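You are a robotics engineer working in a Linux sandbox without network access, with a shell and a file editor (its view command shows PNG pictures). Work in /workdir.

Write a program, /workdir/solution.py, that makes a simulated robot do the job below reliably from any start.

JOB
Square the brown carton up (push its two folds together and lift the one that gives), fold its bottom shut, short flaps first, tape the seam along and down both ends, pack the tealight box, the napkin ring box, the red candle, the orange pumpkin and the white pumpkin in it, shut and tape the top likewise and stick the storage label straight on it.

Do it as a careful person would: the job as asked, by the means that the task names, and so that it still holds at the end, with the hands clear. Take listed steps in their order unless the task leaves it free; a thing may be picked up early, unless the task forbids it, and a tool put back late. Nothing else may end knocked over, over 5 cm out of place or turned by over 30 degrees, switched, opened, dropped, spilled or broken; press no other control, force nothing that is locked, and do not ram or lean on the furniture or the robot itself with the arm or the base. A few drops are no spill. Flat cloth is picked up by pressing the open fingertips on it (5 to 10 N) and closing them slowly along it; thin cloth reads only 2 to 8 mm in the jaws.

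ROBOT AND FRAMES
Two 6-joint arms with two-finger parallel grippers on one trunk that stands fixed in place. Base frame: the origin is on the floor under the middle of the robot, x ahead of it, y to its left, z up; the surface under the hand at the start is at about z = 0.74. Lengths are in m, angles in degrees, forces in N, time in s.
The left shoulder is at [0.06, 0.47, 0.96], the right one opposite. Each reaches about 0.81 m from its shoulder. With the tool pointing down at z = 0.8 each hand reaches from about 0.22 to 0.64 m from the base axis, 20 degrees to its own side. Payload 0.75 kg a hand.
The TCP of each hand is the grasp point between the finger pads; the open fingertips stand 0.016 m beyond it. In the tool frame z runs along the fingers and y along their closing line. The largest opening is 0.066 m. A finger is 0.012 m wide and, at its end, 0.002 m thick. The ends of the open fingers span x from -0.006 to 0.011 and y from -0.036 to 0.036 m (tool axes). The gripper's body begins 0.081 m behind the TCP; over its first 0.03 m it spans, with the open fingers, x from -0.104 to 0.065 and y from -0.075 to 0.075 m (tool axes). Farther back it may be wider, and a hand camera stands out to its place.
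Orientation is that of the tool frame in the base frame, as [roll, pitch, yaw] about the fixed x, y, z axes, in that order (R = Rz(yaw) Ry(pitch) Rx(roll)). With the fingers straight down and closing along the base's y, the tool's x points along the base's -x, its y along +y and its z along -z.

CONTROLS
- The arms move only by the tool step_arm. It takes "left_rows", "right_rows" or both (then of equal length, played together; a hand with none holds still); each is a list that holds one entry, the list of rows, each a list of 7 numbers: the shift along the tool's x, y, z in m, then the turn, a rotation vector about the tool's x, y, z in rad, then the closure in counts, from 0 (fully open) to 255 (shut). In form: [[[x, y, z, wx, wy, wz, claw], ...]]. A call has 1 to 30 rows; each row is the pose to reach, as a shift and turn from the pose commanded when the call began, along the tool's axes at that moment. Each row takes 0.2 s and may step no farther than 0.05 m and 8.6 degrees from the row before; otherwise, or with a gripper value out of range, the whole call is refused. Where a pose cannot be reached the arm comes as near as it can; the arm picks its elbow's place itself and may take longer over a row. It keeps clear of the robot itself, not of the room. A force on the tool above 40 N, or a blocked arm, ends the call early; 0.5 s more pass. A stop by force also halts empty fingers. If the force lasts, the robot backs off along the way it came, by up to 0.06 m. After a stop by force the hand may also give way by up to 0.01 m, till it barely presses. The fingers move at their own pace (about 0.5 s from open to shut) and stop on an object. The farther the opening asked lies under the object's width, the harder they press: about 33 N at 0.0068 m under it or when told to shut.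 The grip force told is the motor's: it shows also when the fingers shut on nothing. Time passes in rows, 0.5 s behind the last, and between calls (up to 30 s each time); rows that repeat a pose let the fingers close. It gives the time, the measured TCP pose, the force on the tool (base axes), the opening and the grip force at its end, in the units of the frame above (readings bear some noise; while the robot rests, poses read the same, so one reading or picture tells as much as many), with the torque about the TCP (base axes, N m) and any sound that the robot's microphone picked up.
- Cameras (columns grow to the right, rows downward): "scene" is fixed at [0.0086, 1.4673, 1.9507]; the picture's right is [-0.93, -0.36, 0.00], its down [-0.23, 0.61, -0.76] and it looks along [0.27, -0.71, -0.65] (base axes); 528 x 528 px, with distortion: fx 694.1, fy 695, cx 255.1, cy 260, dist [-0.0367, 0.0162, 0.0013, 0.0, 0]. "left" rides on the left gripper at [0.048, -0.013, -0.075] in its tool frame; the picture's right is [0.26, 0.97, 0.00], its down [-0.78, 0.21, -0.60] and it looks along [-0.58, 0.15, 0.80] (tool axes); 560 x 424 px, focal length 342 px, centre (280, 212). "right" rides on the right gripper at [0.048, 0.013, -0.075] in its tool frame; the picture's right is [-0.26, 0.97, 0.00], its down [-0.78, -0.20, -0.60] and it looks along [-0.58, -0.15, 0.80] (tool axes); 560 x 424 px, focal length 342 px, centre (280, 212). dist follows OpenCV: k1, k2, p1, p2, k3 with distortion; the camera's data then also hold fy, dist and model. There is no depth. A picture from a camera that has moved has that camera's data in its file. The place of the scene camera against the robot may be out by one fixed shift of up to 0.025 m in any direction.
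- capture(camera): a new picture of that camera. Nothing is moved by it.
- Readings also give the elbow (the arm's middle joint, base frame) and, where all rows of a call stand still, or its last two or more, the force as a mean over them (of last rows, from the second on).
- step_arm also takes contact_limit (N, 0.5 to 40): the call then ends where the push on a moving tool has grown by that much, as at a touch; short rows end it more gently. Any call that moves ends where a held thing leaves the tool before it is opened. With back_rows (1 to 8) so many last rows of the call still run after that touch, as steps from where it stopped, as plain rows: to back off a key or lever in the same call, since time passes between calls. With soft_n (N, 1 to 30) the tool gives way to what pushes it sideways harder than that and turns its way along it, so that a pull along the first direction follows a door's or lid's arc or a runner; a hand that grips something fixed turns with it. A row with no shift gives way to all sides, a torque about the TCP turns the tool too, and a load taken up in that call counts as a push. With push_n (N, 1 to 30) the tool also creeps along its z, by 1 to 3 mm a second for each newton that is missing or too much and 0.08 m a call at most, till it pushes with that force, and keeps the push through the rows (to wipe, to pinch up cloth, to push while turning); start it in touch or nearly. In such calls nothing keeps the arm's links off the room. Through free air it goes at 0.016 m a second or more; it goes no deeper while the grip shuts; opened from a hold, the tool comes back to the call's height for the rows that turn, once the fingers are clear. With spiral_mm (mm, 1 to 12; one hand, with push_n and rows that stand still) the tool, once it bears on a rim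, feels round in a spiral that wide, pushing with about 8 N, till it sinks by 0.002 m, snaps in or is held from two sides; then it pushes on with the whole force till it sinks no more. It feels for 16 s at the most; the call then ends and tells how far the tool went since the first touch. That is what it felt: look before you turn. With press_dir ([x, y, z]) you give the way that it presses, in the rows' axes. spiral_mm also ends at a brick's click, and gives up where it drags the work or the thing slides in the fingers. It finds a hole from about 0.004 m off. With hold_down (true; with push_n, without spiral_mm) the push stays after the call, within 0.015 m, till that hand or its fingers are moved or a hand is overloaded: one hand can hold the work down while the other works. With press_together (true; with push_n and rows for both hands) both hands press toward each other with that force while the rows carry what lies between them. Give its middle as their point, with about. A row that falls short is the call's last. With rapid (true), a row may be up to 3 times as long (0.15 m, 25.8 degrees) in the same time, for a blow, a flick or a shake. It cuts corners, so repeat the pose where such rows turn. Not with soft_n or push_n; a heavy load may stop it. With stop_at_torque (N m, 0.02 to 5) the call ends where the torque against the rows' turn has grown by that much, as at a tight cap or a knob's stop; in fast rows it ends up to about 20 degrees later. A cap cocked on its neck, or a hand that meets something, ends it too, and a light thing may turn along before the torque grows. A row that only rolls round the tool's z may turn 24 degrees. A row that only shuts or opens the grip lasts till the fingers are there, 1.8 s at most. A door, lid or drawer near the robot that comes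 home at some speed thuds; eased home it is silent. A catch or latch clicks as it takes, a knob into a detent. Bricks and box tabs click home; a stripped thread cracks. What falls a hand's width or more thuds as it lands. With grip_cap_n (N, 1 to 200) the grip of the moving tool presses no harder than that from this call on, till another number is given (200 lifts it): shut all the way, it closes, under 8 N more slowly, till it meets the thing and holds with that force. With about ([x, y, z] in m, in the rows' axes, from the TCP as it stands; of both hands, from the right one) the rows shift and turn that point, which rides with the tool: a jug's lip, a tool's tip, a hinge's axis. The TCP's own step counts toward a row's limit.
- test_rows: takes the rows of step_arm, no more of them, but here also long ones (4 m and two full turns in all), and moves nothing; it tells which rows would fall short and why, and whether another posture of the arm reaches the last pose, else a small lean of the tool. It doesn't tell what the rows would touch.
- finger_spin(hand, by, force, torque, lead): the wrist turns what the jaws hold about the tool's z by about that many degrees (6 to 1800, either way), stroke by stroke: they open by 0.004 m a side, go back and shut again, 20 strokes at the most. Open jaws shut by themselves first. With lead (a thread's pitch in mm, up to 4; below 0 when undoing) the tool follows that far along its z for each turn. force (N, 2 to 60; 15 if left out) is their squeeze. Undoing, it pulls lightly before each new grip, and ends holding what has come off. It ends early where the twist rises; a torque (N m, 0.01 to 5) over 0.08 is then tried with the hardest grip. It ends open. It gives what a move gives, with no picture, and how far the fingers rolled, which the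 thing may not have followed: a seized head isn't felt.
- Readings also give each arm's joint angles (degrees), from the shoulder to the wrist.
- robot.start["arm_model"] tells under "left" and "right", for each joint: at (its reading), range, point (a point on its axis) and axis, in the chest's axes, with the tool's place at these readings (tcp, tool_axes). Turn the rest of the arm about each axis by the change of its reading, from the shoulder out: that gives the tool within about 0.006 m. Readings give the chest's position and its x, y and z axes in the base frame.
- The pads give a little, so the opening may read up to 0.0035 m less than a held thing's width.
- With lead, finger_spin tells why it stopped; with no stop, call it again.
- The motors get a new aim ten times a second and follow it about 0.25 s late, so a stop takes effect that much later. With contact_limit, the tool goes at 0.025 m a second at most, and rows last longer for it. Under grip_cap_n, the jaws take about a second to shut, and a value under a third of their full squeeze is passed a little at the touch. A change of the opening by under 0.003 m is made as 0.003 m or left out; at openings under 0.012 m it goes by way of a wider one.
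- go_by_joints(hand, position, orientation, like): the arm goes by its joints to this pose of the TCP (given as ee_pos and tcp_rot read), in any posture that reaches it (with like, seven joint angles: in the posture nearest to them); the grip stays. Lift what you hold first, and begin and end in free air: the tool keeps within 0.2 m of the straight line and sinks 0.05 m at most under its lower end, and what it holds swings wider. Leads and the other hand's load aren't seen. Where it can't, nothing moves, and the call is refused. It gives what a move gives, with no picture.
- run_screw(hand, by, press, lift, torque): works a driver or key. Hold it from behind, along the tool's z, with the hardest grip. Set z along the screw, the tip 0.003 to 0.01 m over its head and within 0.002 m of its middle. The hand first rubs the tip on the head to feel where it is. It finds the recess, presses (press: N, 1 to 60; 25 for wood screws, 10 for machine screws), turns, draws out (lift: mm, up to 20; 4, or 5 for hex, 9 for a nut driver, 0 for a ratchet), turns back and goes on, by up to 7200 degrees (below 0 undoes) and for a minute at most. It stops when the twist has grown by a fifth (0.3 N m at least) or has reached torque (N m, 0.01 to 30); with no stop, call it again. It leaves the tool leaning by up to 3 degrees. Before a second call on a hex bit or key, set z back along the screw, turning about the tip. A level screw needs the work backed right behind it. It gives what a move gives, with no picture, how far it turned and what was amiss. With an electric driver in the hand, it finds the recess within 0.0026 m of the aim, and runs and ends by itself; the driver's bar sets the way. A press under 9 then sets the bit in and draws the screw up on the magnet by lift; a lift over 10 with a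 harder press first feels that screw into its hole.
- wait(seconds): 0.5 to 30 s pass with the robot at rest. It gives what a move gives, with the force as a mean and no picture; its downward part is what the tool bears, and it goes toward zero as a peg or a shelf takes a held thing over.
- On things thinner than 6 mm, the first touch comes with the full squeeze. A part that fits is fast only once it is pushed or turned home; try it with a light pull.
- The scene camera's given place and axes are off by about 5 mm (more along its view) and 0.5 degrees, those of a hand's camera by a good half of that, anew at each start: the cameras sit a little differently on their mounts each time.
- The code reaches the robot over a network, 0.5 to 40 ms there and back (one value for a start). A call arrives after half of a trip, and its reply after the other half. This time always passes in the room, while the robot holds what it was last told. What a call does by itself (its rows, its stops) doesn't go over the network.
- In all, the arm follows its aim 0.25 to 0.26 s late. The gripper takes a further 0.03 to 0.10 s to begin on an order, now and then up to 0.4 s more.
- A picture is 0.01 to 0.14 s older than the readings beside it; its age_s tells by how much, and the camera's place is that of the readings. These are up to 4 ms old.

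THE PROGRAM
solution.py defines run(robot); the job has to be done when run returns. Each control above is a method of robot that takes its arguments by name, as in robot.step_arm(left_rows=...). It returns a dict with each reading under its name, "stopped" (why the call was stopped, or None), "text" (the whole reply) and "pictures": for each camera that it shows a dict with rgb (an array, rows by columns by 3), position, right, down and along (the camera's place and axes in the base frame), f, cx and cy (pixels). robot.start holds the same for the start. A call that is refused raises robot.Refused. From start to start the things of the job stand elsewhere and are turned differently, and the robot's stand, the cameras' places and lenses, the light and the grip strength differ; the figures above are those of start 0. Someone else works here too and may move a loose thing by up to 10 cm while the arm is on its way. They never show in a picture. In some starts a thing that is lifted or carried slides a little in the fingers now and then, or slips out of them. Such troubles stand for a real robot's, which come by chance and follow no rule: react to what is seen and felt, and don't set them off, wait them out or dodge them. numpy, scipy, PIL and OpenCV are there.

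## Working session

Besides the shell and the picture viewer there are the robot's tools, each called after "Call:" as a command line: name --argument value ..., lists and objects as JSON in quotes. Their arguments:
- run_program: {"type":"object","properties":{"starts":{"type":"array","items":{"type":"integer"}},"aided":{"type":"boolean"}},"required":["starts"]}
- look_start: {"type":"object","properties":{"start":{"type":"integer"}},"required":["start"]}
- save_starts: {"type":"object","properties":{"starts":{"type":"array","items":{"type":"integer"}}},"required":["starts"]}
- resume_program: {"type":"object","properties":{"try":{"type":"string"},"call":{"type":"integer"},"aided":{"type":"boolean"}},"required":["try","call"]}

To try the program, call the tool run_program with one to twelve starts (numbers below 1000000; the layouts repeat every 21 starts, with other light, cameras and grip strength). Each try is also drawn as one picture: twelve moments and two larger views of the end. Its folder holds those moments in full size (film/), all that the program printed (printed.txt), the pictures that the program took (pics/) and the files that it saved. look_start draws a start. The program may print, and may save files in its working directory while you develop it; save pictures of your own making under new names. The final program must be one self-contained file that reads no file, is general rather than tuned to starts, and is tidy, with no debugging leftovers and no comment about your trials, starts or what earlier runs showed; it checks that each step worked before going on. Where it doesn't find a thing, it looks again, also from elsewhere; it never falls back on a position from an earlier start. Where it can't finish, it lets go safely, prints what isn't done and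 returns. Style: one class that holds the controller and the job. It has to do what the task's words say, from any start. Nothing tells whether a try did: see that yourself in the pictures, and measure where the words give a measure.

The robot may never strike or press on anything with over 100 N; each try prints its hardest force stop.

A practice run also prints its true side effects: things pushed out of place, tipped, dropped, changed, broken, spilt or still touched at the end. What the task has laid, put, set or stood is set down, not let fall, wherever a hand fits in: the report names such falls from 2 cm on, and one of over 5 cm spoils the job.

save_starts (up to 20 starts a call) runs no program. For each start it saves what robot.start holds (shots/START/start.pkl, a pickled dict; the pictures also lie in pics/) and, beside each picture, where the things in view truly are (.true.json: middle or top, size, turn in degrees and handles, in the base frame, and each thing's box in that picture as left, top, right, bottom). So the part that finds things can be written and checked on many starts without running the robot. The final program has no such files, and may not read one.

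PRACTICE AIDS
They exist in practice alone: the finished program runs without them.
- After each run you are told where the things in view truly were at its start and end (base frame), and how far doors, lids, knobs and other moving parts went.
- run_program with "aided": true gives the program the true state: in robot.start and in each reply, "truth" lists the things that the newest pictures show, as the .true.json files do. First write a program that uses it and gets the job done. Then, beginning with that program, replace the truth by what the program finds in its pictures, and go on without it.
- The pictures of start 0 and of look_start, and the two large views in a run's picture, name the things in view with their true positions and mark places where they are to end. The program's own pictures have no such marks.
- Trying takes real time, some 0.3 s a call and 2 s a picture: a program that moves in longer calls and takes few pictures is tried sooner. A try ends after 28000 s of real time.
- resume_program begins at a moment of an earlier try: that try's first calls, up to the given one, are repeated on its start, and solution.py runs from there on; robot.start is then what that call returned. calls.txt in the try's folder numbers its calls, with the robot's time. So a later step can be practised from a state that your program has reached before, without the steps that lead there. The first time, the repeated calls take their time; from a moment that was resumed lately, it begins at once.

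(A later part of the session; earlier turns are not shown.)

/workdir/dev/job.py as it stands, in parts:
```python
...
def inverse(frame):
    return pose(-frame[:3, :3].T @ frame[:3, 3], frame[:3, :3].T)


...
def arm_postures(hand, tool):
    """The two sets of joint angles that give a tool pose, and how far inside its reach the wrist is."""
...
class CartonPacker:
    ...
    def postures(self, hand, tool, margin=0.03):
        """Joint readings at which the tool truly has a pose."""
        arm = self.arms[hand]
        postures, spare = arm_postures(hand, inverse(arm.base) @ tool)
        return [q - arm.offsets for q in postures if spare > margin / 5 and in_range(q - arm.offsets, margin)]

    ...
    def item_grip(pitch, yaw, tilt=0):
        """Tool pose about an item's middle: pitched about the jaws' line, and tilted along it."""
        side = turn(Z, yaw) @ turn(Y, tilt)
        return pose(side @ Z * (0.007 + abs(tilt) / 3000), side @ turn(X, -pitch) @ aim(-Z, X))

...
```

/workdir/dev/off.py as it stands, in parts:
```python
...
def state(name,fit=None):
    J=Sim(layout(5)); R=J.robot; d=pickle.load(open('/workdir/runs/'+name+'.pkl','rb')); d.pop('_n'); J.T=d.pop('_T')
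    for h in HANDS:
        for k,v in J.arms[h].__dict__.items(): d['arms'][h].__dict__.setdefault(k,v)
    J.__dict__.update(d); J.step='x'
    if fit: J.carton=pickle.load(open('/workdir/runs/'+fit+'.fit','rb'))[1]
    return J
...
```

```bash
cd /workdir; cat src/15_plan.py src/35_things.py src/60_pack.py
```

```text
    # ---------------------------------------------------------------- planning moves

    def room(self, *without):
        """Solids of the furniture, the loose things and the carton, but for those named."""
        solids = [] if "table" in without else [block(np.eye(4), [0, -1, 0], [1.2, 1, TABLE])]
        solids += self.fixtures
        for name, frame in self.things.items():
            if name not in without:
                solids += thing_solids(name, frame)
        return solids + ([] if "carton" in without or not self.carton else carton_solids(self.carton) + self.contents())

    def contents(self):
        """Solids of the items in the carton."""
        return [solid for name, frame in self.packed.items() for solid in thing_solids(name, self.carton.frame @ frame)]

    def margin(self, hand, q, solids, width=0.066):
        """How far an arm, its hand and what it holds keep from solids in a posture."""
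        arm = self.arms[hand]
        joints, tool = arm_chain(hand, q + arm.offsets)[0], self.tool_at(hand, q)
        points = [apply(tool, HAND_POINTS), apply(tool, finger_points(width))]
        if arm.holds:
            points += [apply(frame, block_points(-half, half, 0.025) if len(half) == 3 else lathe([half, half * [1, -1]]))
                       for frame, half in thing_solids(arm.holds, tool @ arm.grip)]
        upper_arm = pose((joints[1] + joints[2]) / 2, aim(joints[2] - joints[1], X + Y)), np.array([0.05, 0.15])
        return min(clearance(np.vstack(points), [*solids, upper_arm]), clearance(np.linspace(joints[2], joints[3], 12), solids, 0.095) - 0.045)

    def route(self, hand, target):
        """Postures by way of which an arm gets to a target posture clear of everything, and without holding the gun flat.

        Ways are grown at random from both ends till two of them can be joined.
        """
        armed = self.arms[hand].holds == GUN
        ends = np.array([self.arms[hand].goal, target])
        behind = block(pose([0.69, 0.1, TABLE], turn(Y, 38)), [0, -0.45, 0.12], [0.2, 0.45, 0.45])
        groups = [self.room(), self.arm_solids(OTHER[hand]), [behind]]
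        margins = np.array([[self.margin(hand, q, solids) for q in ends] for solids in groups])
        steepest = max(0.4, *[abs(self.tool_at(hand, q)[2, 2]) for q in ends]) + 0.03 if armed else 1

        def is_clear(q):
            gain = 0.04 * 0.99 ** tried * np.linalg.norm((ends - q) * SWEEP, axis=1)
            return abs(self.tool_at(hand, q)[2, 2]) <= steepest and all(
                self.margin(hand, q, solids) > min(0.03, *(near + gain)) - 0.004 for solids, near in zip(groups, margins))

        def is_open(start, end):
            return all(map(is_clear, self.dice.permutation(stages([start, end], 0.4))))

        def step_from(q):
            if self.dice.uniform() < 0.3:
                up, back = self.dice.uniform(0, 0.16), self.dice.uniform(0, 0.07) * self.dice.integers(2)
                return nearest_posture(hand, pose(up * Z) @ arm_chain(hand, q)[2] @ pose(-back * Z), q)[0]
            high = ends[self.dice.integers(2, size=6), range(6)]
            high[:3] = high[0] * self.dice.uniform(0.3, 1), *np.radians([-25, 115 if armed else 80])
            if armed:
                high[3:5] = np.copysign((1.5, 0.38), high[3:5])
            return q + min(1, self.dice.uniform(0, min(1.5, 0.2 + tried / 20))) * (self.dice.normal(high, min(0.4, tried / 300)) - q)

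        ways = [[ends[0]]], [[ends[1]]]
        for tried in range(1200):
            own, others = ways[tried % 2], ways[1 - tried % 2]
            way = own[int(len(own) * self.dice.uniform() ** 2)]
            if tried:
                way = [*way, step_from(way[-1])]
                if not (in_range(way[-1], 0.01) and way[-1][2] > 0.25 and is_open(*way[-2:])):
                    continue
                own.append(way)
            for other in sorted(others, key=lambda other: np.linalg.norm((other[-1] - way[-1]) * SWEEP))[:3]:
                if is_open(way[-1], other[-1]):
                    route = other + way[::-1] if tried % 2 else way + other[::-1]
                    if tried > 100: self.say("route", hand, tried, len(route), margins.ravel())
                    return self.straighten(hand, route, is_open)[1:]
        raise Unfinished(f"the {hand} arm finds no free way")

    def straighten(self, hand, route, is_open):
        """Cut a route's corners; what the hand holds is to go a short way, low and over the table."""
        arm = self.arms[hand]

        def effort(way):
            places = np.array([apply(self.tool_at(hand, q), arm.point / 2) for q in (way[0], *stages(way, 1))])
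            risks = 1 + 4 * (places[1:, 2] - TABLE) + 40 * np.maximum(self.table_edge + 0.12 - places[1:, 0], 0)
            return np.linalg.norm(np.diff(places, axis=0), axis=1) @ risks + 0.03 * np.abs(np.diff(way, axis=0)).sum()

        for _ in range(6 if arm.holds else 1):
            for k in range(len(route) - 2, 0, -1):
                if is_open(route[k - 1], route[k + 1]):
                    del route[k]
                    continue
                for _ in range(25 if arm.holds else 0):
                    toward = route[k - 1] + self.dice.uniform(size=6) * (route[k + 1] - route[k - 1]) - route[k]
                    way = [route[k - 1], self.dice.normal(route[k] + self.dice.uniform(size=6) ** 3 * toward, 0.08), route[k + 1]]
                    if in_range(way[1], 0.01) and effort(way) < effort(route[k - 1:k + 2]) and is_open(*way[:2]) and is_open(*way[1:]):
                        route[k] = way[1]
        return route

    def travel(self, hand, q):
        """Bring an arm to a posture, setting out anew if its wrist sticks on the way."""
        for last in (False, False, True):
            try:
                return self.swing(**{hand: self.route(hand, q)})
            except Unfinished as trouble:
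                if last or "out of reach" not in str(trouble):
                    raise

    def follow(self, hand, q, path):
        """Postures along a path of poses, beginning with q at the first; None if the arm cannot follow."""
        try:
            return self.track({hand: q}, {hand: path}, 0.15, 50, 0.03)[hand]
        except Unfinished:
            return None

    def best(self, hand, path_of, options, solids, width=0.066, enough=0.015, onward=False):
        """The option whose path a hand can follow with most room, the earlier ones being preferred.

        Gives the option, the posture to begin in and the room; None if there is no path to follow.
        With onward, the hand is to go straight to the path from where it is.
        """
        best, top = None, -np.inf
        for rank, option in enumerate(options):
            liking = -0.005 * rank / len(options)
            if top > enough + liking - 1e-4:
                break
            path = path_of(*option)
            if not all(self.postures(hand, tool) for tool in path):
                continue
            for q in (self.follow(hand, self.arms[hand].goal, path[:1]) or [])[-1:] if onward else self.postures(hand, path[0]):
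                chain = self.follow(hand, q, path)
                if chain:
                    room = min(self.margin(hand, step, solids, width) for step in chain)
                    straight = max(0, 0.3 - min(abs(step[4]) for step in chain))
                    merit = min(room, enough) + liking - straight / 40 - 1e-6 * np.abs(q - self.arms[hand].goal).sum()
                    if merit > top:
                        best, top = SimpleNamespace(option=option, path=path, posture=q, room=room), merit
        return best

    def can(self, *choices):
        """Whether there is room for the best of some choices."""
        found = self.best(*choices)
        return found is not None and found.room > -0.004

    def plan(self, hand, path_of, options=((),), solids=(), width=0.066, onward=False):
        """Like best, where the job cannot go on without a path."""
        found = self.best(hand, path_of, options, solids, width, onward=onward)
        if found is None or found.room < -0.012:
            raise Unfinished(f"the {hand} hand has no {'room' if found else 'reach'} for its {path_of.__name__}")
        self.say("plan", hand, path_of.__name__, [o for o in found.option if np.ndim(o) < 2], round(found.room * 1e3), *(np.degrees([self.arms[hand].goal, found.posture]).round().astype(int) if getattr(self, "verbose", 0) else ()))
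        return found

    def begin(self, hand, path_of, options=((),), solids=(), width=0.066):
        """Plan a path and bring the hand to its beginning."""
        found = self.plan(hand, path_of, options, solids, width)
        self.travel(hand, found.posture)
        return found

    def rest(self, *hands):
        for hand in hands:
            self.travel(hand, np.radians(GUN_REST if self.arms[hand].holds == GUN else REST))

    def aim_camera(self, hand, target, bearing=0, slope=55, distance=0.35):
        """Bring a hand's camera to face a target, from a bearing beside the way to its shoulder."""
        arm = self.arms[hand]
        home = unit((SHOULDER[hand] - target) * [1, 1, 0])
        solids = self.room() + self.arm_solids(OTHER[hand])
        choices = []
        for aside, lower, farther, roll in itertools.product((0, -20, 20, -40, 40), (0, -12, 12), (0, 0.06), range(0, 360, 45)):
            way = turn(Z, bearing + aside) @ turn(np.cross(home, Z), slope - lower) @ home
            tool = pose(target + (distance + farther) * way, aim(-way, home) @ turn(Z, roll)) @ inverse(arm.mount)
            choices += [(np.abs(q - arm.goal).sum() + abs(aside) / 8 + abs(lower) / 6 + 30 * farther, q)
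                        for q in self.postures(hand, tool, 0.1)]
        for _, q in sorted(choices, key=lambda choice: choice[0]):
            if self.margin(hand, q, solids) > 0.035:
                return self.travel(hand, q)
        raise Unfinished(f"the {hand} camera cannot be brought to face {np.round(target, 2)}")

    def view_of(self, hand, target, *where):
        """A picture of a target, past fingers that are open unless they hold something."""
        self.aim_camera(hand, target, *where)
        if self.arms[hand].claw != OPEN and not self.arms[hand].holds:
            self.claw(**{hand: OPEN})
        self.pause(0.5)
        return self.look(hand)

    # ---------------------------------------------------------------- taking things

    def resting(self, name, frame):
        """Where a thing comes to rest under a frame: on the table, or on the carton's floor."""
        frame = pose([*frame[:2, 3], TABLE + REST_HEIGHT[name]], aim(Z, np.copysign(1, frame[2, 2]) * frame[:3, 1]))
        return pose(FLOOR * self.inside(frame) * Z) @ frame

    def recognise(self, name, views, near=None, within=0.13):
        """Note where a thing lies, if the views show it clearly."""
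        fits = []
        for lie in GUN_LIES if name == GUN and self.gun_out else [pose(REST_HEIGHT[name] * Z)]:
            frame, match = self.spot(name, views, lie, near, within)
            frame = pose(FLOOR * self.inside(frame) * Z) @ frame
            if lie[2, 2] < 1:
                frame = self.fit_thing(name, views, frame, (*(0.011 - 0.01 * np.abs(lie[2, :3])), 0.06, 0.12, 0.12))[0]
            frame, quality = self.fit_thing(name, views, frame)
            self.report_thing(name, frame, match, quality)
            if match > LEAST_MATCH.get(name, 0.4) and quality > (0.35 if self.inside(frame) or self.gun_out else 0.25):
                fits.append((match ** 2 * quality, frame))
        if fits:
            self.things[name] = max(fits, key=lambda fit: fit[0])[1]
        return bool(fits)

    def locate(self, hand, name):
        """Look for a thing where it was last seen, then from other sides, then all over the table."""
        last, views = self.things.get(name), []
        for where in ((0, 62, 0.3), (35, 55, 0.38), (-35, 55, 0.38)) if last is not None else ():
            views.append(self.view_of(hand, apply(last, 0.085 * X * (name == GUN)), *where))
            if self.recognise(name, views, last):
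                return
        self.rest(OTHER[hand])
        for x, y in ((0.35, 0.15), (0.58, 0.15), (0.58, 0.4), (0.58, 0.65), (0.35, 0.65), (0.35, 0.4)):
            views.append(self.view_of(hand, np.array([x, -SIDE[hand] * y, TABLE]), 0, 62, 0.4))
        if not self.recognise(name, views):
            raise Unfinished(f"the {name} is not to be seen")

    def come_to(self, hand, name, approach):
        """Find a thing and approach it, again if it has moved meanwhile; gives the plan that approach() made."""
        quality = 0
        for _ in range(4):
            if quality < GOOD_FIT:
                self.locate(hand, name)
            plan = approach()
            self.settle(hand)
            view, last = self.look(hand), self.things[name]
            frame, quality = self.fit_thing(name, [view], last)
            ray = (frame - view.frame)[:3, 3]
            frame[:3, 3] += ray * (last - frame)[2, 3] / ray[2]
            self.report_thing(name, frame, 0, quality)
            if quality > 0.18 and gap(frame, last)[0] < 0.008:
                return plan
            self.things[name] = frame
        raise Unfinished(f"the {name} does not stay where it is seen")

    def grasp(self, hand, name, force, widest=None):
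        """Shut a hand on a thing."""
        arm, widths = self.arms[hand], HELD_WIDTH.get(name, ITEM_WIDTH)
        self.claw(6, force, **{hand: SHUT})
        self.say("grasp", name, arm.width, self.reply[f"{hand}_finger_force"])
        if not widths[0] < arm.width < (widest or widths[1]):
            self.claw(**{hand: OPEN})
            raise Unfinished(f"the fingers miss the {name}")
        arm.holds, arm.grip = name, inverse(self.tool(hand)) @ self.things.pop(name)

    def release(self, hand, width=0.066):
        """Open a hand, and note where what it held now lies."""
        arm = self.arms[hand]
        self.things[arm.holds] = self.resting(arm.holds, self.tool(hand) @ arm.grip)
        arm.holds, arm.load, arm.point = None, None, TIP * Z
        self.claw(3, 200, **{hand: closure(width)})

    def set_down(self, hand):
        """Lay what a hand holds on a free part of the table."""
        arm = self.arms[hand]

        def lower(x, y, yaw):
            place = pose([x, -SIDE[hand] * y, TABLE + 0.023], turn(Z, yaw) @ turn(Y, 55 * (arm.holds == LABEL)))
            return [pose(height * Z) @ place @ inverse(arm.grip) for height in (0.1, 0.03 * (arm.holds == LABEL))]

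        spots = itertools.product((0.45, 0.37, 0.53), (0.35, 0.45, 0.25, 0.15), range(0, 360, 45))
        path = self.begin(hand, lower, list(spots), self.room("table")).path
        self.move(0.06, **{hand: path[1]})
        self.release(hand)
        self.move(**{hand: path[0]})

    # ---------------------------------------------------------------- packing

    @staticmethod
    def item_grip(pitch, yaw, tilt=0):
        """Tool pose about an item's middle: pitched about the jaws' line, and tilted along it."""
        side = turn(Z, yaw) @ turn(Y, tilt)
        return pose(side @ Z * (0.007 + abs(tilt) / 3000), side @ turn(X, -pitch) @ aim(-Z, X))

    def inside(self, frame):
        """Whether a thing lies within the carton's walls."""
        return (np.abs(apply(inverse(self.carton.frame), frame[:3, 3])) < (*HALF, CREASE[0])).all()

    def ways_in(self, name, grip):
        """The choices for lowering an item, held with a grip, into the carton.

        The hand leans across the carton, so that its rail stays in the middle while its fingers reach one of two rows.
        """
        points, half = apply(grip, SHAPES[name][0][1]), SHAPES[name][0][1].max(0)
        outline = [point * [1, 1, 0] for point in block_points(-half, half) if name not in ROUND or np.hypot(*point[:2]) < half[0] + 0.001]
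        packed = self.contents()
        walls = [block(frame, -half, half + 0.2 * X) for frame, half in carton_solids(self.carton)[:8]]

        def held(row, pitch):
            return turn(Y, -23 * row) @ turn(X, -pitch) @ aim(-Z, X)

        def lower(level, row, y, pitch):
            rotation = held(row, pitch)
            bottom = FLOOR + 0.002 + level - CREASE[0] - (points @ rotation.T)[:, 2].min()
            return [self.carton.frame @ pose([0.035 * row, along, z], turned) for along, z, turned in (
                (min(y, 0), 0.19, held(row, 35)), (y, 0.1, rotation), (y, bottom + 0.02, rotation), (y, bottom, rotation))]

        def choices(places):
            free = [(level, row, y) for level, row, y in places if clearance(
                apply(self.carton.frame @ pose([0.045 * row, y, level - 0.026], turn(Z, 90)), outline), packed) > -0.004]
            return "left", lower, [(*place, pitch) for place in free for pitch in (0, 10, 20, 25, 30, -6)
                                   if (held(place[1], pitch) @ grip[:3, 2])[2] > (0.86 if name in ROUND else 0.91)], packed + walls, 0.056

        usual = choices([(0, 1, y) for y in (0.06, 0.004, -0.054, -0.062)] if name in ROUND else [(0, -1, y) for y in (0.048, -0.05)])
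        return usual if usual[2] else choices(itertools.product((0, 0.04), (-1, 1), np.arange(-0.07, 0.061, 0.01)))

    def ways_to_take(self, name):
        """The choices for taking an item squarely, with a grip that also fits into the carton."""
        def take(*angles):
            grip = self.things[name] @ self.item_grip(*angles)
            return [grip @ pose(-0.06 * Z), grip, pose(0.06 * Z) @ grip]

        plans = {pitch: self.best(*self.ways_in(name, inverse(self.item_grip(pitch, 90)))) for pitch in (0, 10, 20, 30, 40)}
        most = max(plan.room if plan else -1 for plan in plans.values())
        if most < -0.012:
            raise Unfinished(f"no free place for the {name} is within reach")
        pitches = [pitch for pitch, plan in plans.items() if plan and plan.room > min(most, 0) - 0.003]
        yaws = range(0, 360, 20) if name in ROUND else (90, -90)
        return "left", take, list(itertools.product(pitches, yaws)), self.room("table", name)

    def take_item(self, name, ways):
        """Grip an item in one of the ways that ways(name) gives, and tell the rest of that path."""
        self.arms["left"].claw, self.arms["left"].point = OPEN, TIP * Z
        path = self.come_to("left", name, lambda: self.begin(*ways(name))).path
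        self.move(0.06, exact=True, left=path[1])
        self.grasp("left", name, 11)
        return path[2:]

    def ways_to_shift(self, name):
        """The choices for moving an item to a free spot near the left arm.

        A box that can only be gripped askew is not lifted, but turned on the table to point more toward that arm.
        """
        start, solids = self.things[name], self.room("table", name)
        spots = [np.array([x, y, start[2, 3]]) for x in np.arange(self.table_edge + 0.07, 0.64, 0.03) for y in np.arange(0.17, 0.55, 0.03)]
        spots = [spot for spot in spots if np.linalg.norm(spot - SHOULDER["left"]) < 0.61 and clearance(spot[None], solids, 0.1) > 0.06]
        spots.sort(key=lambda spot: abs(np.linalg.norm(spot - start[:3, 3]) - 0.08))

        def shift(angles, spot=start[:3, 3], lift=0.001, yaw=0):
            grip = start @ self.item_grip(*angles)
            end = pose(spot, turn(Z, yaw)) @ pose(-start[:3, 3]) @ grip
            return [grip @ pose(-0.06 * Z), grip, pose(lift * Z) @ grip, pose(lift * Z) @ end, end]

        grips = itertools.product((0, 20, 30, 40), range(0, 360, 10), (0,) if name in ROUND else (0, 12, -12, 22, -22))
        askew = {grip: np.hypot(grip[1] % 180 - 90, grip[2]) * (name not in ROUND) for grip in grips}
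        angles, = self.plan("left", shift, [(grip,) for grip in sorted(askew, key=askew.get) if askew[grip] < 38], solids).option
        if askew[angles] < 13:
            return "left", shift, [(angles, spot, lift) for lift in (0.048, 0.002) for spot in spots[:10]], solids
        home = apply(inverse(start), SHOULDER["left"])
        yaw = np.degrees(np.arctan(home[1] / home[0]))
        return "left", shift, [(angles, start[:3, 3], 0.001, share * by) for share in (0.8, 0.5) for by in (yaw, yaw - np.copysign(180, yaw))], solids

    def shift_item(self, name):
        self.move(0.08, exact=True, left=self.take_item(name, self.ways_to_shift))
        self.release("left")
        self.move(left=self.goal("left") @ pose(-0.06 * Z))

    def clear_way(self):
        """Bring items aside that the standing carton would cut off from the left hand."""
        if self.arms["left"].holds:
            self.set_down("left")
        for name in 2 * ITEMS:
            way = np.linspace(SHOULDER["left"][:2], self.things[name][:2, 3])
            if np.linalg.norm(way - WORK_PLACE, axis=1).min() < 0.16:
                self.shift_item(name)

    def look_inside(self, name, near, within):
        """Look down into the open carton, bring its place up to date and tell whether an item shows in it, if only in the shade."""
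        view = self.view_of("left", apply(self.carton.frame, -0.04 * Z), 0, 80, 0.36)
        carton, quality = self.fit_carton([view], self.carton, 0.005, 2, 0, 2)
        self.report_carton(carton, quality, [view])
        if quality < FAIR_FIT or gap(carton.frame, self.carton.frame)[0] > 0.004:
            self.see_carton(("left", "left"), skew=0)
        return any(self.recognise(name, [picture], near, within) and self.inside(self.things[name])
                   for picture in (view, altered(view, rgb=cv2.convertScaleAbs(view.rgb, alpha=2.2), tints=None)))

    def watch_carton(self):
        """Station the right hand where it has the carton in view and is out of the left one's way."""
        self.aim_camera("right", self.carton.frame[:3, 3] + 0.06 * Z, 10, 45, 0.46)

    def pack(self, name):
        """Take an item from the table and set it down in a free place in the carton."""
        arm = self.arms["left"]
        if arm.holds and (self.troubles > 1 or not self.can(*self.ways_in(name, arm.grip))):
            self.set_down("left")
        if not arm.holds:
            if self.troubles and self.look_inside(name, self.carton.frame, 0.14):
                return self.note_packed(name)
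            self.arrange("packing")
            self.watch_carton()
            for _ in range(3):
                if self.can(*self.ways_to_take(name)):
                    break
                self.shift_item(name)
            self.move(0.08, left=self.take_item(name, self.ways_to_take))
        else:
            self.see_carton(("right", "right"), skew=0)
            self.watch_carton()
        plan = self.begin(*self.ways_in(name, arm.grip))
        path, row = plan.path, plan.option[1]
        self.check_carton("right")
        for tool in path[1:]:
            self.settle("left")
            self.move(0.07, 30, left=tool)
            self.st("in", "l")
            if self.tool("left")[2, 3] > tool[2, 3] + 0.012:
                raise Unfinished(f"the {name} does not go down into the carton")
        if arm.width < ITEM_WIDTH[0]:
            raise Unfinished(f"the {name} is no longer in the hand")
        self.release("left", min(arm.width + 0.013, 0.064))
        self.things[name] = pose(0.008 * row * self.carton.frame[:3, 0]) @ self.things[name]
        self.move(0.08, 30, left=path[-2::-1])
        self.look_inside(name, self.things[name], 0.025)
        self.note_packed(name)

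    def note_packed(self, name):
        self.packed[name] = inverse(self.carton.frame) @ self.things.pop(name)
```

```bash
cd /workdir; cat src/50_tape.py; sed -n '/^COLOURS/,/^def shown_parts/p' src/*.py | sed -n '8,62p'
```

```text
    # ---------------------------------------------------------------- taping

    @staticmethod
    def gun_lift(place, grip, last, swivel, first):
        """Tool poses that take the gun off the table, rolled on edge first so that its weight cannot twist it in the pads."""
        edge = pose([ROLLER[0], -0.04, -0.029])
        rolled = [place @ edge @ pose(rotation=turn(Z, yaw) @ turn(X, roll)) @ inverse(edge) @ grip
                  for yaw, roll in np.linspace((0, first), (swivel, last), 4)]
        return [*rolled, pose(0.16 * Z) @ rolled[-1]]

    def at_roller(self, y, z, lean=0, pitch=0):
        """Pose of the right hand from which the gun hangs with its roller at a place in the plane of the seam."""
        rotation = turn(Y, pitch) @ turn(X, -lean) @ np.column_stack([-Z, -Y, -X])
        return self.carton.frame @ at_tip([0, y, z], rotation, ROLLER) @ inverse(self.arms["right"].grip)

    def hang_gun(self, grip):
        """Note how the gun sits in the right hand."""
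        arm = self.arms["right"]
        arm.grip, arm.load, arm.point = grip, (GUN_MASS, apply(grip, GUN_MIDDLE)), apply(grip, ROLLER)

    def fetch_gun(self):
        """Take the gun by its handle, with the fingers slid right up to the roll, where its weight twists it least."""
        arm = self.arms["right"]

        def lift(*turns):
            return self.gun_lift(place, GUN_GRIP, *turns)[1:]

        def take(last, swivel, first):
            grip = self.things[GUN] @ pose(rotation=turn(X, first)) @ GUN_GRIP
            short, beyond = (pose(far * self.things[GUN][:3, 0]) @ grip for far in (-0.011, 0.007))
            return [short @ pose(-0.07 * Z), short, beyond, *self.gun_lift(self.things[GUN], GUN_GRIP, last, swivel, first)[1:]]

        arm.claw, arm.point = OPEN, TIP * Z
        plan = self.come_to("right", GUN, lambda: self.begin("right", take, GUN_TURNS, self.room(GUN)))
        self.move(0.06, exact=True, right=plan.path[1])
        self.claw(3, 200, right=closure(0.027))
        self.move(0.03, right=plan.path[2])
        place = self.things[GUN]
        if self.gun_place is None:
            self.gun_place = place
        self.grasp("right", GUN, 200)
        self.gun_out = True
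        self.hang_gun(inverse(GUN_GRIP))
        turns = [turns for turns in GUN_TURNS if turns[2] == plan.option[2]]
        self.move(0.06, 30, right=self.plan("right", lift, turns, self.room("table"), arm.width, onward=True).path)
        self.report_gun()

    def return_gun(self):
        """Lay the gun where it was first taken from."""
        arm = self.arms["right"]

        def lay(*turns):
            down = self.gun_lift(pose(0.001 * Z) @ self.gun_place, inverse(arm.grip), *turns)[::-1]
            back = pose(-0.008 * self.gun_place[:3, 0]) @ down[-1]
            return [*down, back, back @ pose(-0.07 * Z)]

        path = self.begin("right", lay, GUN_TURNS, self.room("table"), arm.width).path
        self.move(0.08, exact=True, right=blend(*path[:2], 0.9))
        self.report_gun()
        self.move(0.04, 30, right=path[1:-2])
        self.release("right", 0.03)
        self.move(0.05, right=path[-2])
        arm.claw = OPEN
        self.move(right=path[-1])
        self.tidy_gun()

    def tidy_gun(self):
        """See to it that the gun lies in its place."""
        for _ in range(3):
            self.locate("right", GUN)
            self.say("gun back", gap(self.things[GUN] @ pose(GUN_MIDDLE), self.gun_place @ pose(GUN_MIDDLE)))
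            if np.less(gap(self.things[GUN] @ pose(GUN_MIDDLE), self.gun_place @ pose(GUN_MIDDLE)), (0.025, 15)).all():
                self.gun_out = False
                return
            self.bring_gun_home()
        raise Unfinished("the tape gun is not back in its place")

    def bring_gun_home(self):
        """Lift the stray gun by its handle, so that it swings down between the pads, and lay it in its place, head first."""
        def station(frame, slope, pitch, drag=0.0, lift=0.0):
            head = [0.263 - drag * min(1, slope / 50), 0, lift - REST_HEIGHT[GUN]]
            place = apply(self.resting(GUN, frame), head + turn(Y, slope) @ [-0.255, 0, frame[2, 3] - TABLE])
            return np.array([*place, np.degrees(np.arctan2(-frame[0, 1], frame[1, 1])), pitch, 0])

        def dangle(drag, first, second, jaws, round_by):
            on_edge = abs(self.things[GUN][2, 2]) < 0.7
            stray = self.things[GUN] @ pose(rotation=turn(X, -90 * on_edge))
            home = self.gun_place @ pose([0, -0.043, -0.011], turn(Z, -7)) if on_edge else self.gun_place
            inward = drag * unit(SHOULDER["right"][:2] - apply(stray, ROLLER)[:2])
            up = [station(stray, slope, first + share * (second - first), 0, lift) + [*share * inward, 0, round_by, 0, 0]
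                  for slope, share, lift in ((0, 0, 0), (25, 0, 0), (50, 0.4, 0), (72, 1, 0), (72, 1, 0.06))]
            down = [station(home, *stage) for stage in (
                (72, 10, 0.05, 0.06), (72, 45, 0.025, 0.04), *[(slope, slope * 0.6, 0.025) for slope in (72, 60, 45, 30, 15, 0)])]
            tip_over = [down[-1] + [*home[:3, :3] @ [0, 0.022, 0.013], 0, 0, -45]] if on_edge else []
            path = [at_tip(stage[:3], turn(Z, stage[3]) @ turn(X, stage[5]) @ turn(Y, -stage[4]) @ aim(-Z, jaws * Y), 0.01 * Z)
                    for stage in (*up, *np.linspace(up[-1], down[0], 6)[1:-1], *down, *tip_over)]
            return [path[0] @ pose(-0.07 * Z), *path, path[-1] @ pose(-0.07 * Z)]

        arm = self.arms["right"]
        arm.claw, arm.point = OPEN, TIP * Z
        options = list(itertools.product((0, 0.07, 0.14, 0.22), (0, 25, -25, 45, -45), (0, 30, -30), (1, -1),
                                         np.add.outer((0, 14, -14), (0, 360, -360)).ravel()))
        path = self.come_to("right", GUN, lambda: self.begin("right", dangle, options, self.room(GUN))).path
        self.move(0.06, exact=True, right=path[1])
        self.grasp("right", GUN, 16, 0.034)
        for stretch, share in ((path[2:5], 0.5), (path[5:12], 1), (path[12:-1], 0.45)):
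            for tool in stretch:
                self.move(0.08, pushes={"right": share * 9.81 * GUN_MASS * Z}, right=tool)
                self.report_dangle()
        self.press(right=0 * Z)
        self.release("right")
        self.things[GUN] = self.gun_place
        self.move(right=path[-1])

    def measure_gun(self):
        """Show the gun to the left camera, to learn just how it hangs in the right hand; tell whether it hangs well."""
        self.rest("right")
        tool, grip = self.tool("right"), self.arms["right"].grip
        views = [self.view_of("left", apply(tool @ grip, 0.1 * X), bearing, 15, 0.33) for bearing in (-25, 15)]
        fits = []
        for twist in (0, 12, -12, 24, 36, 48, 60):
            fits.append(self.fit_thing(GUN, views, tool @ pose(rotation=turn(Y, -twist)) @ grip, (0.006, 0.002, 0.005, 0.03, 0.07, 0.02)))
            frame, quality = max(fits, key=lambda fit: fit[1])
            if quality > GOOD_FIT:
                break
        self.report_gun(frame, quality, views)
        if quality > 0.15:
            self.hang_gun(inverse(self.tool("right")) @ frame)
        return quality > 0.25 and np.less(gap(frame @ GUN_GRIP, tool), (0.015, 10)).all()

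    def ready_gun(self):
        """Have the gun hang well in the right hand, putting it down and taking it anew if it does not."""
        for _ in range(3):
            if not self.arms["right"].holds:
                self.fetch_gun()
            if self.measure_gun():
                return
            self.return_gun()
        raise Unfinished("the tape gun does not hang as it should")

    def tape_seam(self):
        """Lay the tape up one end, along the seam and down the other end, while the left hand holds the flaps shut.

        At the ends the gun lies as flat as there is room for, since a press across it would pry it from the pads.
        """
        flaps = (5, 1, 5, 1) if self.bare[3:-3].any() else 0
        if self.troubles:
            self.see_carton(("left", "left"), skew=0.5, flaps=flaps)
        self.arrange("taping")
        self.ready_gun()
        self.see_carton(("left", "left"), skew=0.5, flaps=flaps)
        box = self.carton.frame
        over, beside = TOP + ROLLER_RADIUS + 0.01, END + ROLLER_RADIUS

        def up(flattest):
            leans = -np.minimum(np.interp(box[2, 3] + END_SPOTS - TABLE, [0.072, 0.095], [64, 76]), flattest)
            return [self.at_roller(-beside - 0.04, 0.06, leans[0]), self.at_roller(-beside - 0.012, END_SPOTS[0], leans[0]),
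                    *[self.at_roller(-beside, z, lean) for z, lean in zip(END_SPOTS, leans)],
                    self.at_roller(-beside - 0.012, over, leans[-1]), self.at_roller(-beside, over)]

        def roll(high, fall, pitch):
            return [*first, self.at_roller(0, over - 0.01), self.at_roller(SEAM[1], over), self.at_roller(beside + 0.015, over, 25),
                    self.at_roller(beside + 0.012, TOP, high, pitch),
                    self.at_roller(beside, 0.043, high - fall / 5, pitch), self.at_roller(beside, 0.01, high - fall, pitch)]

        def bear(x, y, bearing, lean):
            return [box @ at_tip([x, y, TOP + z], turn(Z, bearing) @ turn(Y, lean) @ aim(-Z, -Y)) for z in (0.072 if x == 0 else 0.03, 0.005)]

        def straddle(lean):
            return [*bear(0, 0.06, 90, lean), bear(0.06, 0.05, 30, 55)[0]]

        def hold(path):
            self.move(exact=True, left=path[0])
            self.move(0.03, left=path[1])
            self.press(left=-10 * Z)
            self.st("hold")
            if abs(self.tip("left")[2] - box[2, 3] - TOP - 0.004) > 0.008:
                raise Unfinished("the flaps do not close under the left hand")

        solids = self.room("carton", "table")
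        first = self.plan("right", up, [(76,), (65,), (45,), (0,)], solids, 0.022).path
        path = self.begin("right", roll, list(itertools.product((80, 76, 70, 62, 54, 46), (0, 5, 10, 15, 20), (0, 15))), solids, 0.022).path
        self.arms["left"].claw, self.arms["left"].point = OPEN, TIP * Z
        astride = self.begin("left", straddle, [(40,), (30,), (50,)]).path
        self.check_carton("left")
        hold(astride)
        if self.bare[:4].any():
            self.move(0.06, exact=True, right=path[1])
            self.tape_end(path[2:5], box[:3, 1], 5)
        self.move(0.05, 30, right=path[5:7])
        self.lay_tape(SEAM[0], -0.01)
        swept = sum([self.arm_solids("right", q) for q in self.follow("right", self.arms["right"].goal, path[7:])[::3]], [])
        self.move(0.06, pushes={"left": 0 * Z}, left=self.shifted("left", 0.025 * Z))
        self.arms["left"].claw = closure(0.03)
        hold(self.plan("left", bear, list(itertools.product([0.06], (0.05, 0.08), (45, 30, 15), (50, 60))), swept, 0.03, onward=True).path)
        self.lay_tape(-0.01, SEAM[1])
        self.move(0.05, pushes={"right": 0 * Z}, right=[path[8]] * 2)
        if self.bare[-4:].any():
            self.move(0.05, 30, right=path[9:11])
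            self.tape_end(path[11:], -box[:3, 1], 3.5)
            clear = [self.shifted("right", far * box[:3, 1]) for far in (0, 0.004, 0.008, 0.012)]
            self.move(0.04, right=[tool for tool in clear if self.postures("right", tool, 0.01)])
        self.move(0.06, pushes={"left": 0 * Z}, left=self.shifted("left", 0.05 * Z))
        self.arms["left"].claw, self.carton.upper[:], self.taped = OPEN, 90, True
        self.st("off", "")
        self.draw_in_gun()
        self.report_gun()

    def tape_shade(self, view, spot, facing):
        """How much yellower than the card beside it a spot of the seam shows in a view; not a number where it does not show."""
        box, shades = self.carton.frame, []
        for across in ((-0.015, -0.008, 0.008, 0.015), (-0.05, -0.038, 0.038, 0.05)):
            points = apply(box, [spot + x * X + far * np.cross(X, facing) for x in across for far in (-0.003, 0, 0.003)])
            pixels = project(view, points)[0].T[::-1]
            shown = ndimage.map_coordinates(view.clear, pixels, order=0) & (unit(view.frame[:3, 3] - points) @ box[:3, :3] @ facing > 0.3)
            green, blue = (ndimage.map_coordinates(view.rgb[..., k] + 6.0, pixels[:, shown], order=1) for k in (1, 2))
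            shades.append(np.median(np.log(green / blue)) if shown.sum() > 3 else np.nan)
        return shades[0] - shades[1]

    def bare_spots(self):
        """Look along the seam and at both ends; tell for each spot of the tape's way whether it is bare."""
        views = self.see_carton(skew=0.5, flaps=(3, 0, 3, 0))
        for bearings in ((0, 55), (30, 30)):
            for hand, bearing in zip(HANDS, bearings):
                views.append(self.view_of(hand, apply(self.carton.frame, [0, -SIDE[hand] * END, 0.04]), bearing, 42, 0.27))
            shades = np.array([[self.tape_shade(view, *spot) for spot in TAPE_SPOTS] for view in views])
            for row in shades: self.say("tape", " ".join("  ." if np.isnan(x) else "%3d" % (100 * x) for x in row))
            covered = (shades > 0.15).any(0)
            if covered.all():
                break
        return ~covered

    def check_tape(self):
        """See that the flaps stay shut and that the tape runs along the seam and down both ends."""
        self.bare, self.taped = self.bare_spots(), False
        if self.carton.upper.min() < 76 or self.bare[1:-1].any() or (self.bare.any() and not self.troubles):
            raise Unfinished("the tape does not cover the seam and both ends")
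        self.bare[:] = True

    def draw_in_gun(self):
        """Tuck the gun in with wrist and elbow, where there is room for that, so that the shoulder can raise it."""
        arm = self.arms["right"]
        if not self.stalls("right", arm.goal):
            return
        self.rest("left")
        bearing, reach, _, *wrist = np.degrees(arm.goal)

        def tucked(bearing, reach, bend):
            return np.radians([bearing, reach, bend, 85, -102, np.clip(reach + bend - 258, -168, -120)])

        def strain(choice):
            q = tucked(choice[0], reach, choice[1])
            return (max(weight_torques("right", q, arm.load)[1], MOST_LIFT - 0.3) + (abs(choice[0] - bearing) + choice[1]) / 1000
                    + 50 * max(0, 0.02 - self.margin("right", q, self.room(), arm.width)))

        free, bend = min(itertools.product(np.linspace(bearing - 30, 0, 8), range(20, 90, 4)), key=strain)
        self.say("tuck", bearing, reach, free, bend, strain((free, bend)))
        self.swing(right=[np.radians([bearing, reach, 20, *wrist]), tucked(bearing - 30, reach, 20), tucked(free, reach, 20),
                          tucked(free, reach, bend), tucked(free, 15, bend + 45)])

    def tape_end(self, stations, inward, hardest):
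        """Press the tape onto an end wall spot by spot, harder and harder till it is heard to take or the jaws give."""
        arm = self.arms["right"]
        for tool in stations:
            self.heard, width = "", arm.width
            self.move(0.04, 30, right=pose(-self.roller_miss(0.03)[2] * Z) @ tool)
            for force in np.arange(2.0, hardest + 0.1, 0.5):
                if "rip" in self.heard or arm.width > width + 0.001:
                    break
                self.press(right=force * inward)
                self.report_gun(tag=force)
            self.press(right=0 * inward)

    def roller_miss(self, most):
        """How far the roller is from where it is meant to be, in the carton's axes."""
        miss = (self.tip("right") - apply(self.goal("right"), self.arms["right"].point)) @ self.carton.frame[:3, :3]
        if np.linalg.norm(miss) > most:
            raise Unfinished("the roller runs off its way")
        return miss

    def set_roller(self, y):
        """Set the roller lightly on the seam; the touch teaches just how low it hangs in the hand."""
        arm = self.arms["right"]
        if arm.push.any():
            self.move(0.05, pushes={"right": 0 * Z}, right=[self.shifted("right", 0.008 * Z)] * 2)
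        self.move(0.05, exact=True, right=self.at_roller(y, TOP + ROLLER_RADIUS + 0.01))
        self.move(0.02, pushes={"right": -3.7 * Z}, right=[self.at_roller(y, TOP + ROLLER_RADIUS)] * 3)
        self.report_gun(tag="set")
        tool = self.tool("right")
        self.hang_gun(inverse(tool) @ pose(-(0.001 + self.roller_miss(0.02)[2]) * Z) @ tool @ arm.grip)

    def lay_tape(self, start, end):
        """Roll the tape on along a stretch of the seam, and again harder unless it was heard coming off the roll all the way."""
        for harder in (1, 1.25):
            self.heard = ""
            if harder > 1 or not self.arms["right"].push.any():
                self.set_roller(start)
            if self.roll_along(start, end, harder * TOP_PRESS) < 0.045 or not self.bare[3:-3].any():
                return
        raise Unfinished("no tape comes off the roll")

    def roll_along(self, start, end, press):
        """Roll along the seam, pulling as hard as the roller drags; gives the longest stretch without a sound of tape."""
        rips, pull = [start], 0.5
        for y in [*np.arange(start, end, 0.006), *[end] * 3]:
            self.move(0.04, pushes={"right": self.carton.frame[:3, :3] @ [0, pull, -press]},
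                      right=[self.at_roller(y, TOP + ROLLER_RADIUS)] * 2)
            if abs(y) > 0.1: self.report_gun(tag=round(pull, 1))
            ahead = self.roller_miss(0.025)[1]
            pull = np.clip(pull - 100 * ahead, 0, 2)
            if "rip" in self.heard:
                rips.append(y + ahead)
            self.heard = ""
            if y + ahead > end - 0.0015 or rips[-1] > SEAM[1] - 0.015:
                break
        self.say("rips", (np.sort(rips) * 1e3).round())
        return np.diff([*rips, end]).max()
           "white": [(-0.31, 0.42, -0.1, 2.0), (-0.24, 0.34, 0.55, 2.0)]}

# The loose things, each as convex parts with their colours, and how high its frame lies above the table.
GUN, LABEL = "tape gun", "label"
ROLL = lathe([(0.0535, -0.024), (0.0535, 0.024)], (0.137, 0.027))
PUMPKIN = lathe([(0.021, -0.019), (0.026, -0.011), (0.027, -0.002), (0.0245, 0.009), (0.016, 0.018)])
SHAPES = {"tealight box": [(("green",), corners((-0.041, -0.021, -0.018), (0.041, 0.021, 0.018)))],
          "napkin ring box": [(("blue",), corners((-0.045, -0.0225, -0.02), (0.045, 0.0225, 0.02)))],
          "red candle": [(("red",), lathe([(0.024, -0.019), (0.024, 0.019)]))],
          "orange pumpkin": [(("orange",), PUMPKIN)],
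          "white pumpkin": [(("white",), PUMPKIN)],
          LABEL: [(("white",), corners((-0.057, -0.038, 0), (0.057, 0.038, 0)))],
          GUN: [(("red",), corners((-0.047, -0.0105, -0.014), (0.081, 0.0105, 0.014))),
                (("red",), lathe([(0.037, 0.024)], (0.137, 0.027))),
                (("red", "orange"), ROLL)]}
PLATE = np.array([(x, y, -0.029) for x, y in ((0.059, -0.015), (0.19, -0.029), (0.238, -0.041), (0.245, -0.03), (0.162, 0.046), (0.059, 0.046))])
GUN_FROM_BELOW = [((), PLATE), (("red",), corners((-0.047, -0.0105, -0.014), (0.059, 0.0105, 0.014))),
                  (("red", "orange"), ROLL[ROLL[:, 1] > 0.05])]
REST_HEIGHT = {"tealight box": 0.018, "napkin ring box": 0.02, "red candle": 0.019, "orange pumpkin": 0.019,
               "white pumpkin": 0.019, LABEL: 0.075, GUN: 0.029}
ITEMS = ("tealight box", "napkin ring box", "red candle", "orange pumpkin", "white pumpkin")
SEARCH = 50
DROOP = 12
ROUND = ("red candle", "orange pumpkin", "white pumpkin")
ROLLER, ROLLER_RADIUS = np.array([0.2405, -0.035, 0.0]), 0.012
GUN_GRIP = pose([0.0655, 0, 0.012], aim(-Z, -Y))
GUN_MASS, GUN_MIDDLE = 0.5, (0.128, 0.01, 0)
GUN_LIES = [pose(height * Z, turn(Y, -slope) @ turn(X, roll))
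            for height, slope, roll in ((0.029, 0, 0), (0.022, 0, 180), (0.0165, 7, 90), (0.027, 21, -90))]
GUN_TURNS = list(itertools.product((68, 60), (0, -15, -30, 15, -45, 35, -70, 60, -100), (0, 3, 5, 7, 9, 11)))

# Taping: the roller's run along the seam and its press there, its heights on an end wall, and the spots to be covered.
SEAM, TOP_PRESS = (-0.1, 0.114), 7.0
END_SPOTS = np.array([0.014, 0.033, 0.052])
TAPE_SPOTS = [*[(np.array([0, -END, z]), -Y) for z in (0.008, 0.028, 0.048)],
              *[(np.array([0, y, TOP]), Z) for y in np.linspace(-0.109, 0.109, 12)],
              *[(np.array([0, END, z]), Y) for z in (0.048, 0.028, 0.008)]]

# Between which openings the jaws hold a thing.
HELD_WIDTH, ITEM_WIDTH = {GUN: (0.017, 0.027), LABEL: (-0.002, 0.004)}, (0.034, 0.06)

# How well a thing's colours have to match its shape, at the least.
LEAST_MATCH = {GUN: 0.9, LABEL: 0.15, "white pumpkin": 0.25}


def colour_kinds(picture):
    """How surely each pixel of a picture, in logs against the table, is of each kind of colour."""
    red, green, blue = np.moveaxis(picture, -1, 0)
    fits = {}
    for name, samples in COLOURS.items():
        distance = [(red - green - r) ** 2 + (blue - green - b) ** 2 + (green - np.clip(green, dark, light)) ** 2 for r, b, dark, light in samples]
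        fits[name] = np.exp(-np.min(distance, axis=0) / 0.015) + 1e-30
    total = sum(fits.values())
    return {name: (fit / total).astype(np.float32) for name, fit in fits.items()}
```

```bash
cd /workdir/dev; cat off.py; cat lg.sh; grep -n "" ../runs/098_start2/log.txt | sed -n '/STEP pack_napkin/,/TROUBLE 1/p' | cut -c1-200; cat > x_t.py <<'E'
from off import *
J=state('098_start2/trouble1')
F=J.things['napkin ring box']; print(F[:3,3], np.degrees(np.arctan2(F[1,0],F[0,0])))
a=J.arms['left']; print(a.base[:3,3],np.degrees(a.offsets))
for g in itertools.product((0,20,30,40,50),range(0,360,10),(0,12,-12,22,-22,30,-30)):
    ask=np.hypot(g[1]%180-90,g[2])
    if ask<46 and J.postures('left',F@J.item_grip(*g)): print(g,round(ask),round(arm_postures('left',inverse(a.base)@F@J.item_grip(*g))[1],3))
E
python x_t.py
```

```text
"""offline copy of a checkpoint, on the kinematic fake robot"""
import sys; sys.path.insert(0,'/workdir/dev')
from sim import *
def state(name,fit=None):
    J=Sim(layout(5)); R=J.robot; d=pickle.load(open('/workdir/runs/'+name+'.pkl','rb')); d.pop('_n'); J.T=d.pop('_T')
    for h in HANDS:
        for k,v in J.arms[h].__dict__.items(): d['arms'][h].__dict__.setdefault(k,v)
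    J.__dict__.update(d); J.step='x'
    if fit: J.carton=pickle.load(open('/workdir/runs/'+fit+'.fit','rb'))[1]
    return J
def view(run,n): return pickle.load(open(glob.glob(f'/workdir/runs/{run}/v/{n:04d}_*.pkl')[0],'rb'))
#!/bin/bash
cut -c1-150 /workdir/runs/$1/log.txt | sed 's/  */ /g; s/\[ /[/g; s/ [0-9]*s\]/]/; s/ F[0-9]* q2 [-.0-9]*//; s/true/t/'
197:[423 708s] STEP pack_napkin
198:[423 708s] work place 0.415 -0.015 42.0 0.0255 p
199:[423 708s] gain packing 0.0079
200:[427 712s] see napkin ring box m0.80 q0.90 [ 4. 10. -1.] y2
201:[427 712s] plan left shift [(30, 300, -22)] 50
202:[427 712s] TROUBLE 1 pack_napkin the left hand has no reach for its shift @ pack:2147 shift_item:2107 take_item:2077 come_to:1229 <lambda>:2077 begin:837 plan:102 plan:831
[0.7105 0.187  0.7587] 82.74730133887991
[ 0.0027  0.0022 -0.0021] [-0.6933  0.1743 -0.0431 -0.6061  0.8205  0.0419]
(20, 280, -30) 32 0.019
(20, 290, -30) 36 0.02
(20, 300, -30) 42 0.016
(30, 280, -30) 32 0.024
(30, 290, -30) 36 0.031
(30, 300, -22) 37 0.017
(30, 300, -30) 42 0.034
(30, 310, -22) 46 0.019
(40, 280, -30) 32 0.023
(40, 290, -30) 36 0.037
(40, 300, -22) 37 0.03
(40, 300, -30) 42 0.046
(40, 310, -12) 42 0.02
(40, 310, -22) 46 0.037
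(50, 290, -30) 36 0.036
(50, 300, -22) 37 0.037
(50, 300, -30) 42 0.051
(50, 310, -12) 42 0.034
(50, 310, -22) 46 0.049
```

```bash
cd /workdir/dev; for k in 0 1 2 3 4 5 6 8 16 18; do echo -n "$k: "; grep -h "grasp tape" ../runs/098_start$k/log.txt | sed 's/.*gun//' | tr '\n' ';'; echo; done; ./lg.sh 098_start18 | sed -n '/STEP seal/,$p' | grep -v "\] [0-9]\.[0-9] \|\] tape " | cut -c1-130 | head -90
```

```text
0:  0.0221 33.3; 0.0221 33.5;
1:  0.0227 27.7; 0.0224 27.6;
2:  0.0218 31.5;
3:  0.0229 33.0; 0.0225 33.4;
4:  0.0221 21.2; 0.0221 21.1; 0.0221 21.3; 0.0221 21.3;
5:  0.0217 28.9;
6:  0.0221 22.1; 0.022 22.1; 0.022 22.2;
8:  0.0218 22.9;
16:  0.0238 29.5;
18:  0.022 33.0; 0.0224 33.0; 0.022 15.0; 0.0217 16.1; 0.0217 33.0;
[185] STEP seal
[185] work place 0.365 -0.055 35.0 0.0017 t
[185] gain taping -0.0
[188] see tape gun m1.53 q0.69 [-7. 1. 3.] y0
[188] plan right take [60, 0, 5] 19
[191] see tape gun m0.00 q0.58 [-4. 0. 3.] y0
[198] grasp tape gun 0.022 33.0
[198] plan right lift [68, 0, 5] 50
[199] [-154 -567 37] t [-156 -561 36] sw [0 0] w21.7 
[207] gun fit q0.54 [-4. 1. -8.] [0.5 -1.2 -1.6]
[207] [39 -169 182] t [39 -174 182] sw [1 1] w21.7 
[213] carton q0.55 err [2. -0. -1.] y0.1 skew -0.9 [53. 87. 54. 88.]
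[213] bbf=51.6 fbf=53.1 lbf=87.8 rbf=87.7 rw=89.6 C(291 -104 881 y-54 t90)
[213] plan right up [76] 50
[213] plan right roll [80, 0, 0] 42
[215] plan left straddle [40] 50
[217] check ('left',) q0.46 [2. 2. -3.]
[220] hold ftf=1.3 rw=89.5 |l e1,1,0 F-3.0,5.3,15 w65.5 |r e0,-1,-1 F2.7,1.8,-1 w21.7
[245] set [4 -98 78] t [-5 -108 70] sw [-3 2] w21.7 
[261] rips [-100. -83. -68. -46. -27. -10.]
[262] plan left bear [0.06, 0.05, 45, 50] 16
[267] hold btf=1.2 rw=89.5 |l e-1,-1,1 F0.1,0.3,15 w30.1 |r e0,2,-1 F4.7,5.0,-2 w21.7
[288] rips [-10. 13. 32. 56. 73. 92. 111.]
[299] off btf=1.1 rw=89.5 
[300] tuck 94.6604 51.6054 64.6604 20 10.95
[301] !! step_arm None ['heard: snap']
[302] [-194 -203 315] t [-205 -178 320] sw [-2 1] w21.7 ripsnap
[302] plan right lay [68, 0, 5] 50
[306] [-157 -566 -108] t [-190 -552 -102] sw [-2 1] w21.7 ripsnap
[313] see tape gun m1.55 q0.74 [-9. 1. 3.] y1
[313] see tape gun m0.94 q0.34 [22. -1. -6.] y2
[313] see tape gun m0.96 q0.26 [-1. -3. -18.] y1
[313] see tape gun m0.95 q0.20 [-11. -2. -5.] y1
[313] gun back (np.float64(0.006070208887336898), np.float64(8.187359008744446))
[319] carton q0.51 err [2. 0. -1.] y0.1 skew -0.6 [88. 90. 88. 90.]
[319] rw=89.5 C(301 -113 881 y-52 t90)
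[331] TROUBLE 1 seal the tape does not cover the seam and both ends @ seal:2293 check_tape:1938
[333] MARK trouble1
[350] carton q0.45 err [2. 1. -0.] y-0.1 skew -0.8 [88. 90. 88. 90.]
[350] btf=1.1 rw=89.5 C(301 -113 881 y-52 t90)
[350] work place 0.365 -0.055 35.0 0.0017 t
[350] gain taping 0.0022
[353] see tape gun m1.55 q0.72 [-9. 1. 3.] y0
[353] plan right take [60, 0, 5] 19
[355] see tape gun m0.00 q0.54 [-2. -1. 3.] y-0
[359] grasp tape gun 0.0224 33.0
[359] plan right lift [68, 0, 5] 50
[360] !! step_arm stopped in row 16 (right hand): the held thing left the tool; the commanded pose is now the measured one []
[362] TROUBLE 2 seal a move fell short: stopped in row 16 (right hand): the held thing left the tool; the commanded pose is now th
[364] MARK trouble2
[374] see tape gun m1.65 q0.70 [-9. -2. 3.] y-0
[374] see tape gun m1.06 q0.21 [21. -16. -8.] y27
[374] see tape gun m1.08 q0.32 [2. -2. -14.] y2
[374] see tape gun m1.12 q0.26 [-5. 2. -2.] y11
[374] gun back (np.float64(0.03222770878939216), np.float64(32.5515052080287))
[377] see tape gun m1.63 q0.68 [-10. -2. 3.] y-0
[377] see tape gun m1.08 q0.19 [25. 1. -7.] y18
[377] see tape gun m1.04 q0.30 [-10. -7. -14.] y4
[377] see tape gun m1.11 q0.25 [-11. -4. -1.] y6
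[377] plan right dangle [0, 0, 0, 1, np.int64(0)] 26
[379] see tape gun m0.00 q0.71 [-10. -4. 3.] y0
[381] grasp tape gun 0.022 15.0
[382] dangle [1 2 1] slope 26 hd 31 foot 0.736 e [0 0 -1] w22.0 [0. -0. -6.]
[383] !! step_arm stopped in row 7 (right hand): the held thing left the tool; the commanded pose is now the measured one []
[385] TROUBLE 3 seal a move fell short: stopped in row 7 (right hand): the held thing left the tool; the commanded pose is now the
[387] MARK trouble3
[396] see tape gun m1.58 q0.78 [-8. -1. 3.] y-1
[396] see tape gun m1.11 q0.33 [13. 4. -7.] y2
[396] see tape gun m1.01 q0.35 [-5. -8. -14.] y-1
[396] see tape gun m1.05 q0.31 [-5. -3. -6.] y9
[396] gun back (np.float64(0.05729005976217275), np.float64(37.57788318490069))
[399] see tape gun m1.57 q0.68 [-8. -2. 3.] y-1
[399] see tape gun m1.12 q0.32 [11. 3. -7.] y2
[399] see tape gun m1.12 q0.28 [11. 1. -13.] y-1
[399] see tape gun m1.18 q0.27 [-2. 2. -2.] y12
[399] plan right dangle [0, 0, 0, 1, np.int64(0)] 26
[402] see tape gun m0.00 q0.72 [-8. -4. 3.] y-1
[405] grasp tape gun 0.0217 16.1
[406] dangle [-1 1 2] slope 26 hd 37 foot 0.736 e [1 0 -2] w22.0 [1. 1. -7.]
[407] dangle [-3 0 0] slope 52 hd 42 foot 0.734 e [1 0 -2] w22.0 [-6. 2. -3.]
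[408] dangle [-5 -1 -1] slope 70 hd 56 foot 0.739 e [1 -1 -2] w22.0 [-9. 2. -8.]
[409] dangle [-5 -1 -1] slope 70 hd 56 foot 0.801 e [1 0 1] w21.7 [-11. 1. -8.]
[410] dangle [-5 0 -1] slope 69 hd 47 foot 0.800 e [2 -1 -1] w22.0 [12. -2. 0.]
[411] dangle [-5 1 -1] slope 69 hd 39 foot 0.800 e [2 -1 -1] w22.0 [11. -2. -1.]
[412] dangle [-5 1 -2] slope 68 hd 31 foot 0.801 e [2 -1 -1] w22.0 [11. -1. -0.]
[413] dangle [-6 2 -2] slope 68 hd 24 foot 0.800 e [3 -1 -2] w22.0 [11. -2. -1.]
[414] dangle [-6 3 -1] slope 69 hd 15 foot 0.800 e [3 -1 -1] w22.0 [10. -1. -1.]
[415] dangle [-7 2 -6] slope 70 hd 20 foot 0.778 e [4 0 1] w22.0 [8. -1. -4.]
[416] dangle [-7 3 -6] slope 72 hd 22 foot 0.735 e [2 0 0] w21.7 [0. 0. -0.]
[417] dangle [-6 2 -5] slope 63 hd 9 foot 0.732 e [4 -1 3] w22.0 [7. -0. -1.]
```

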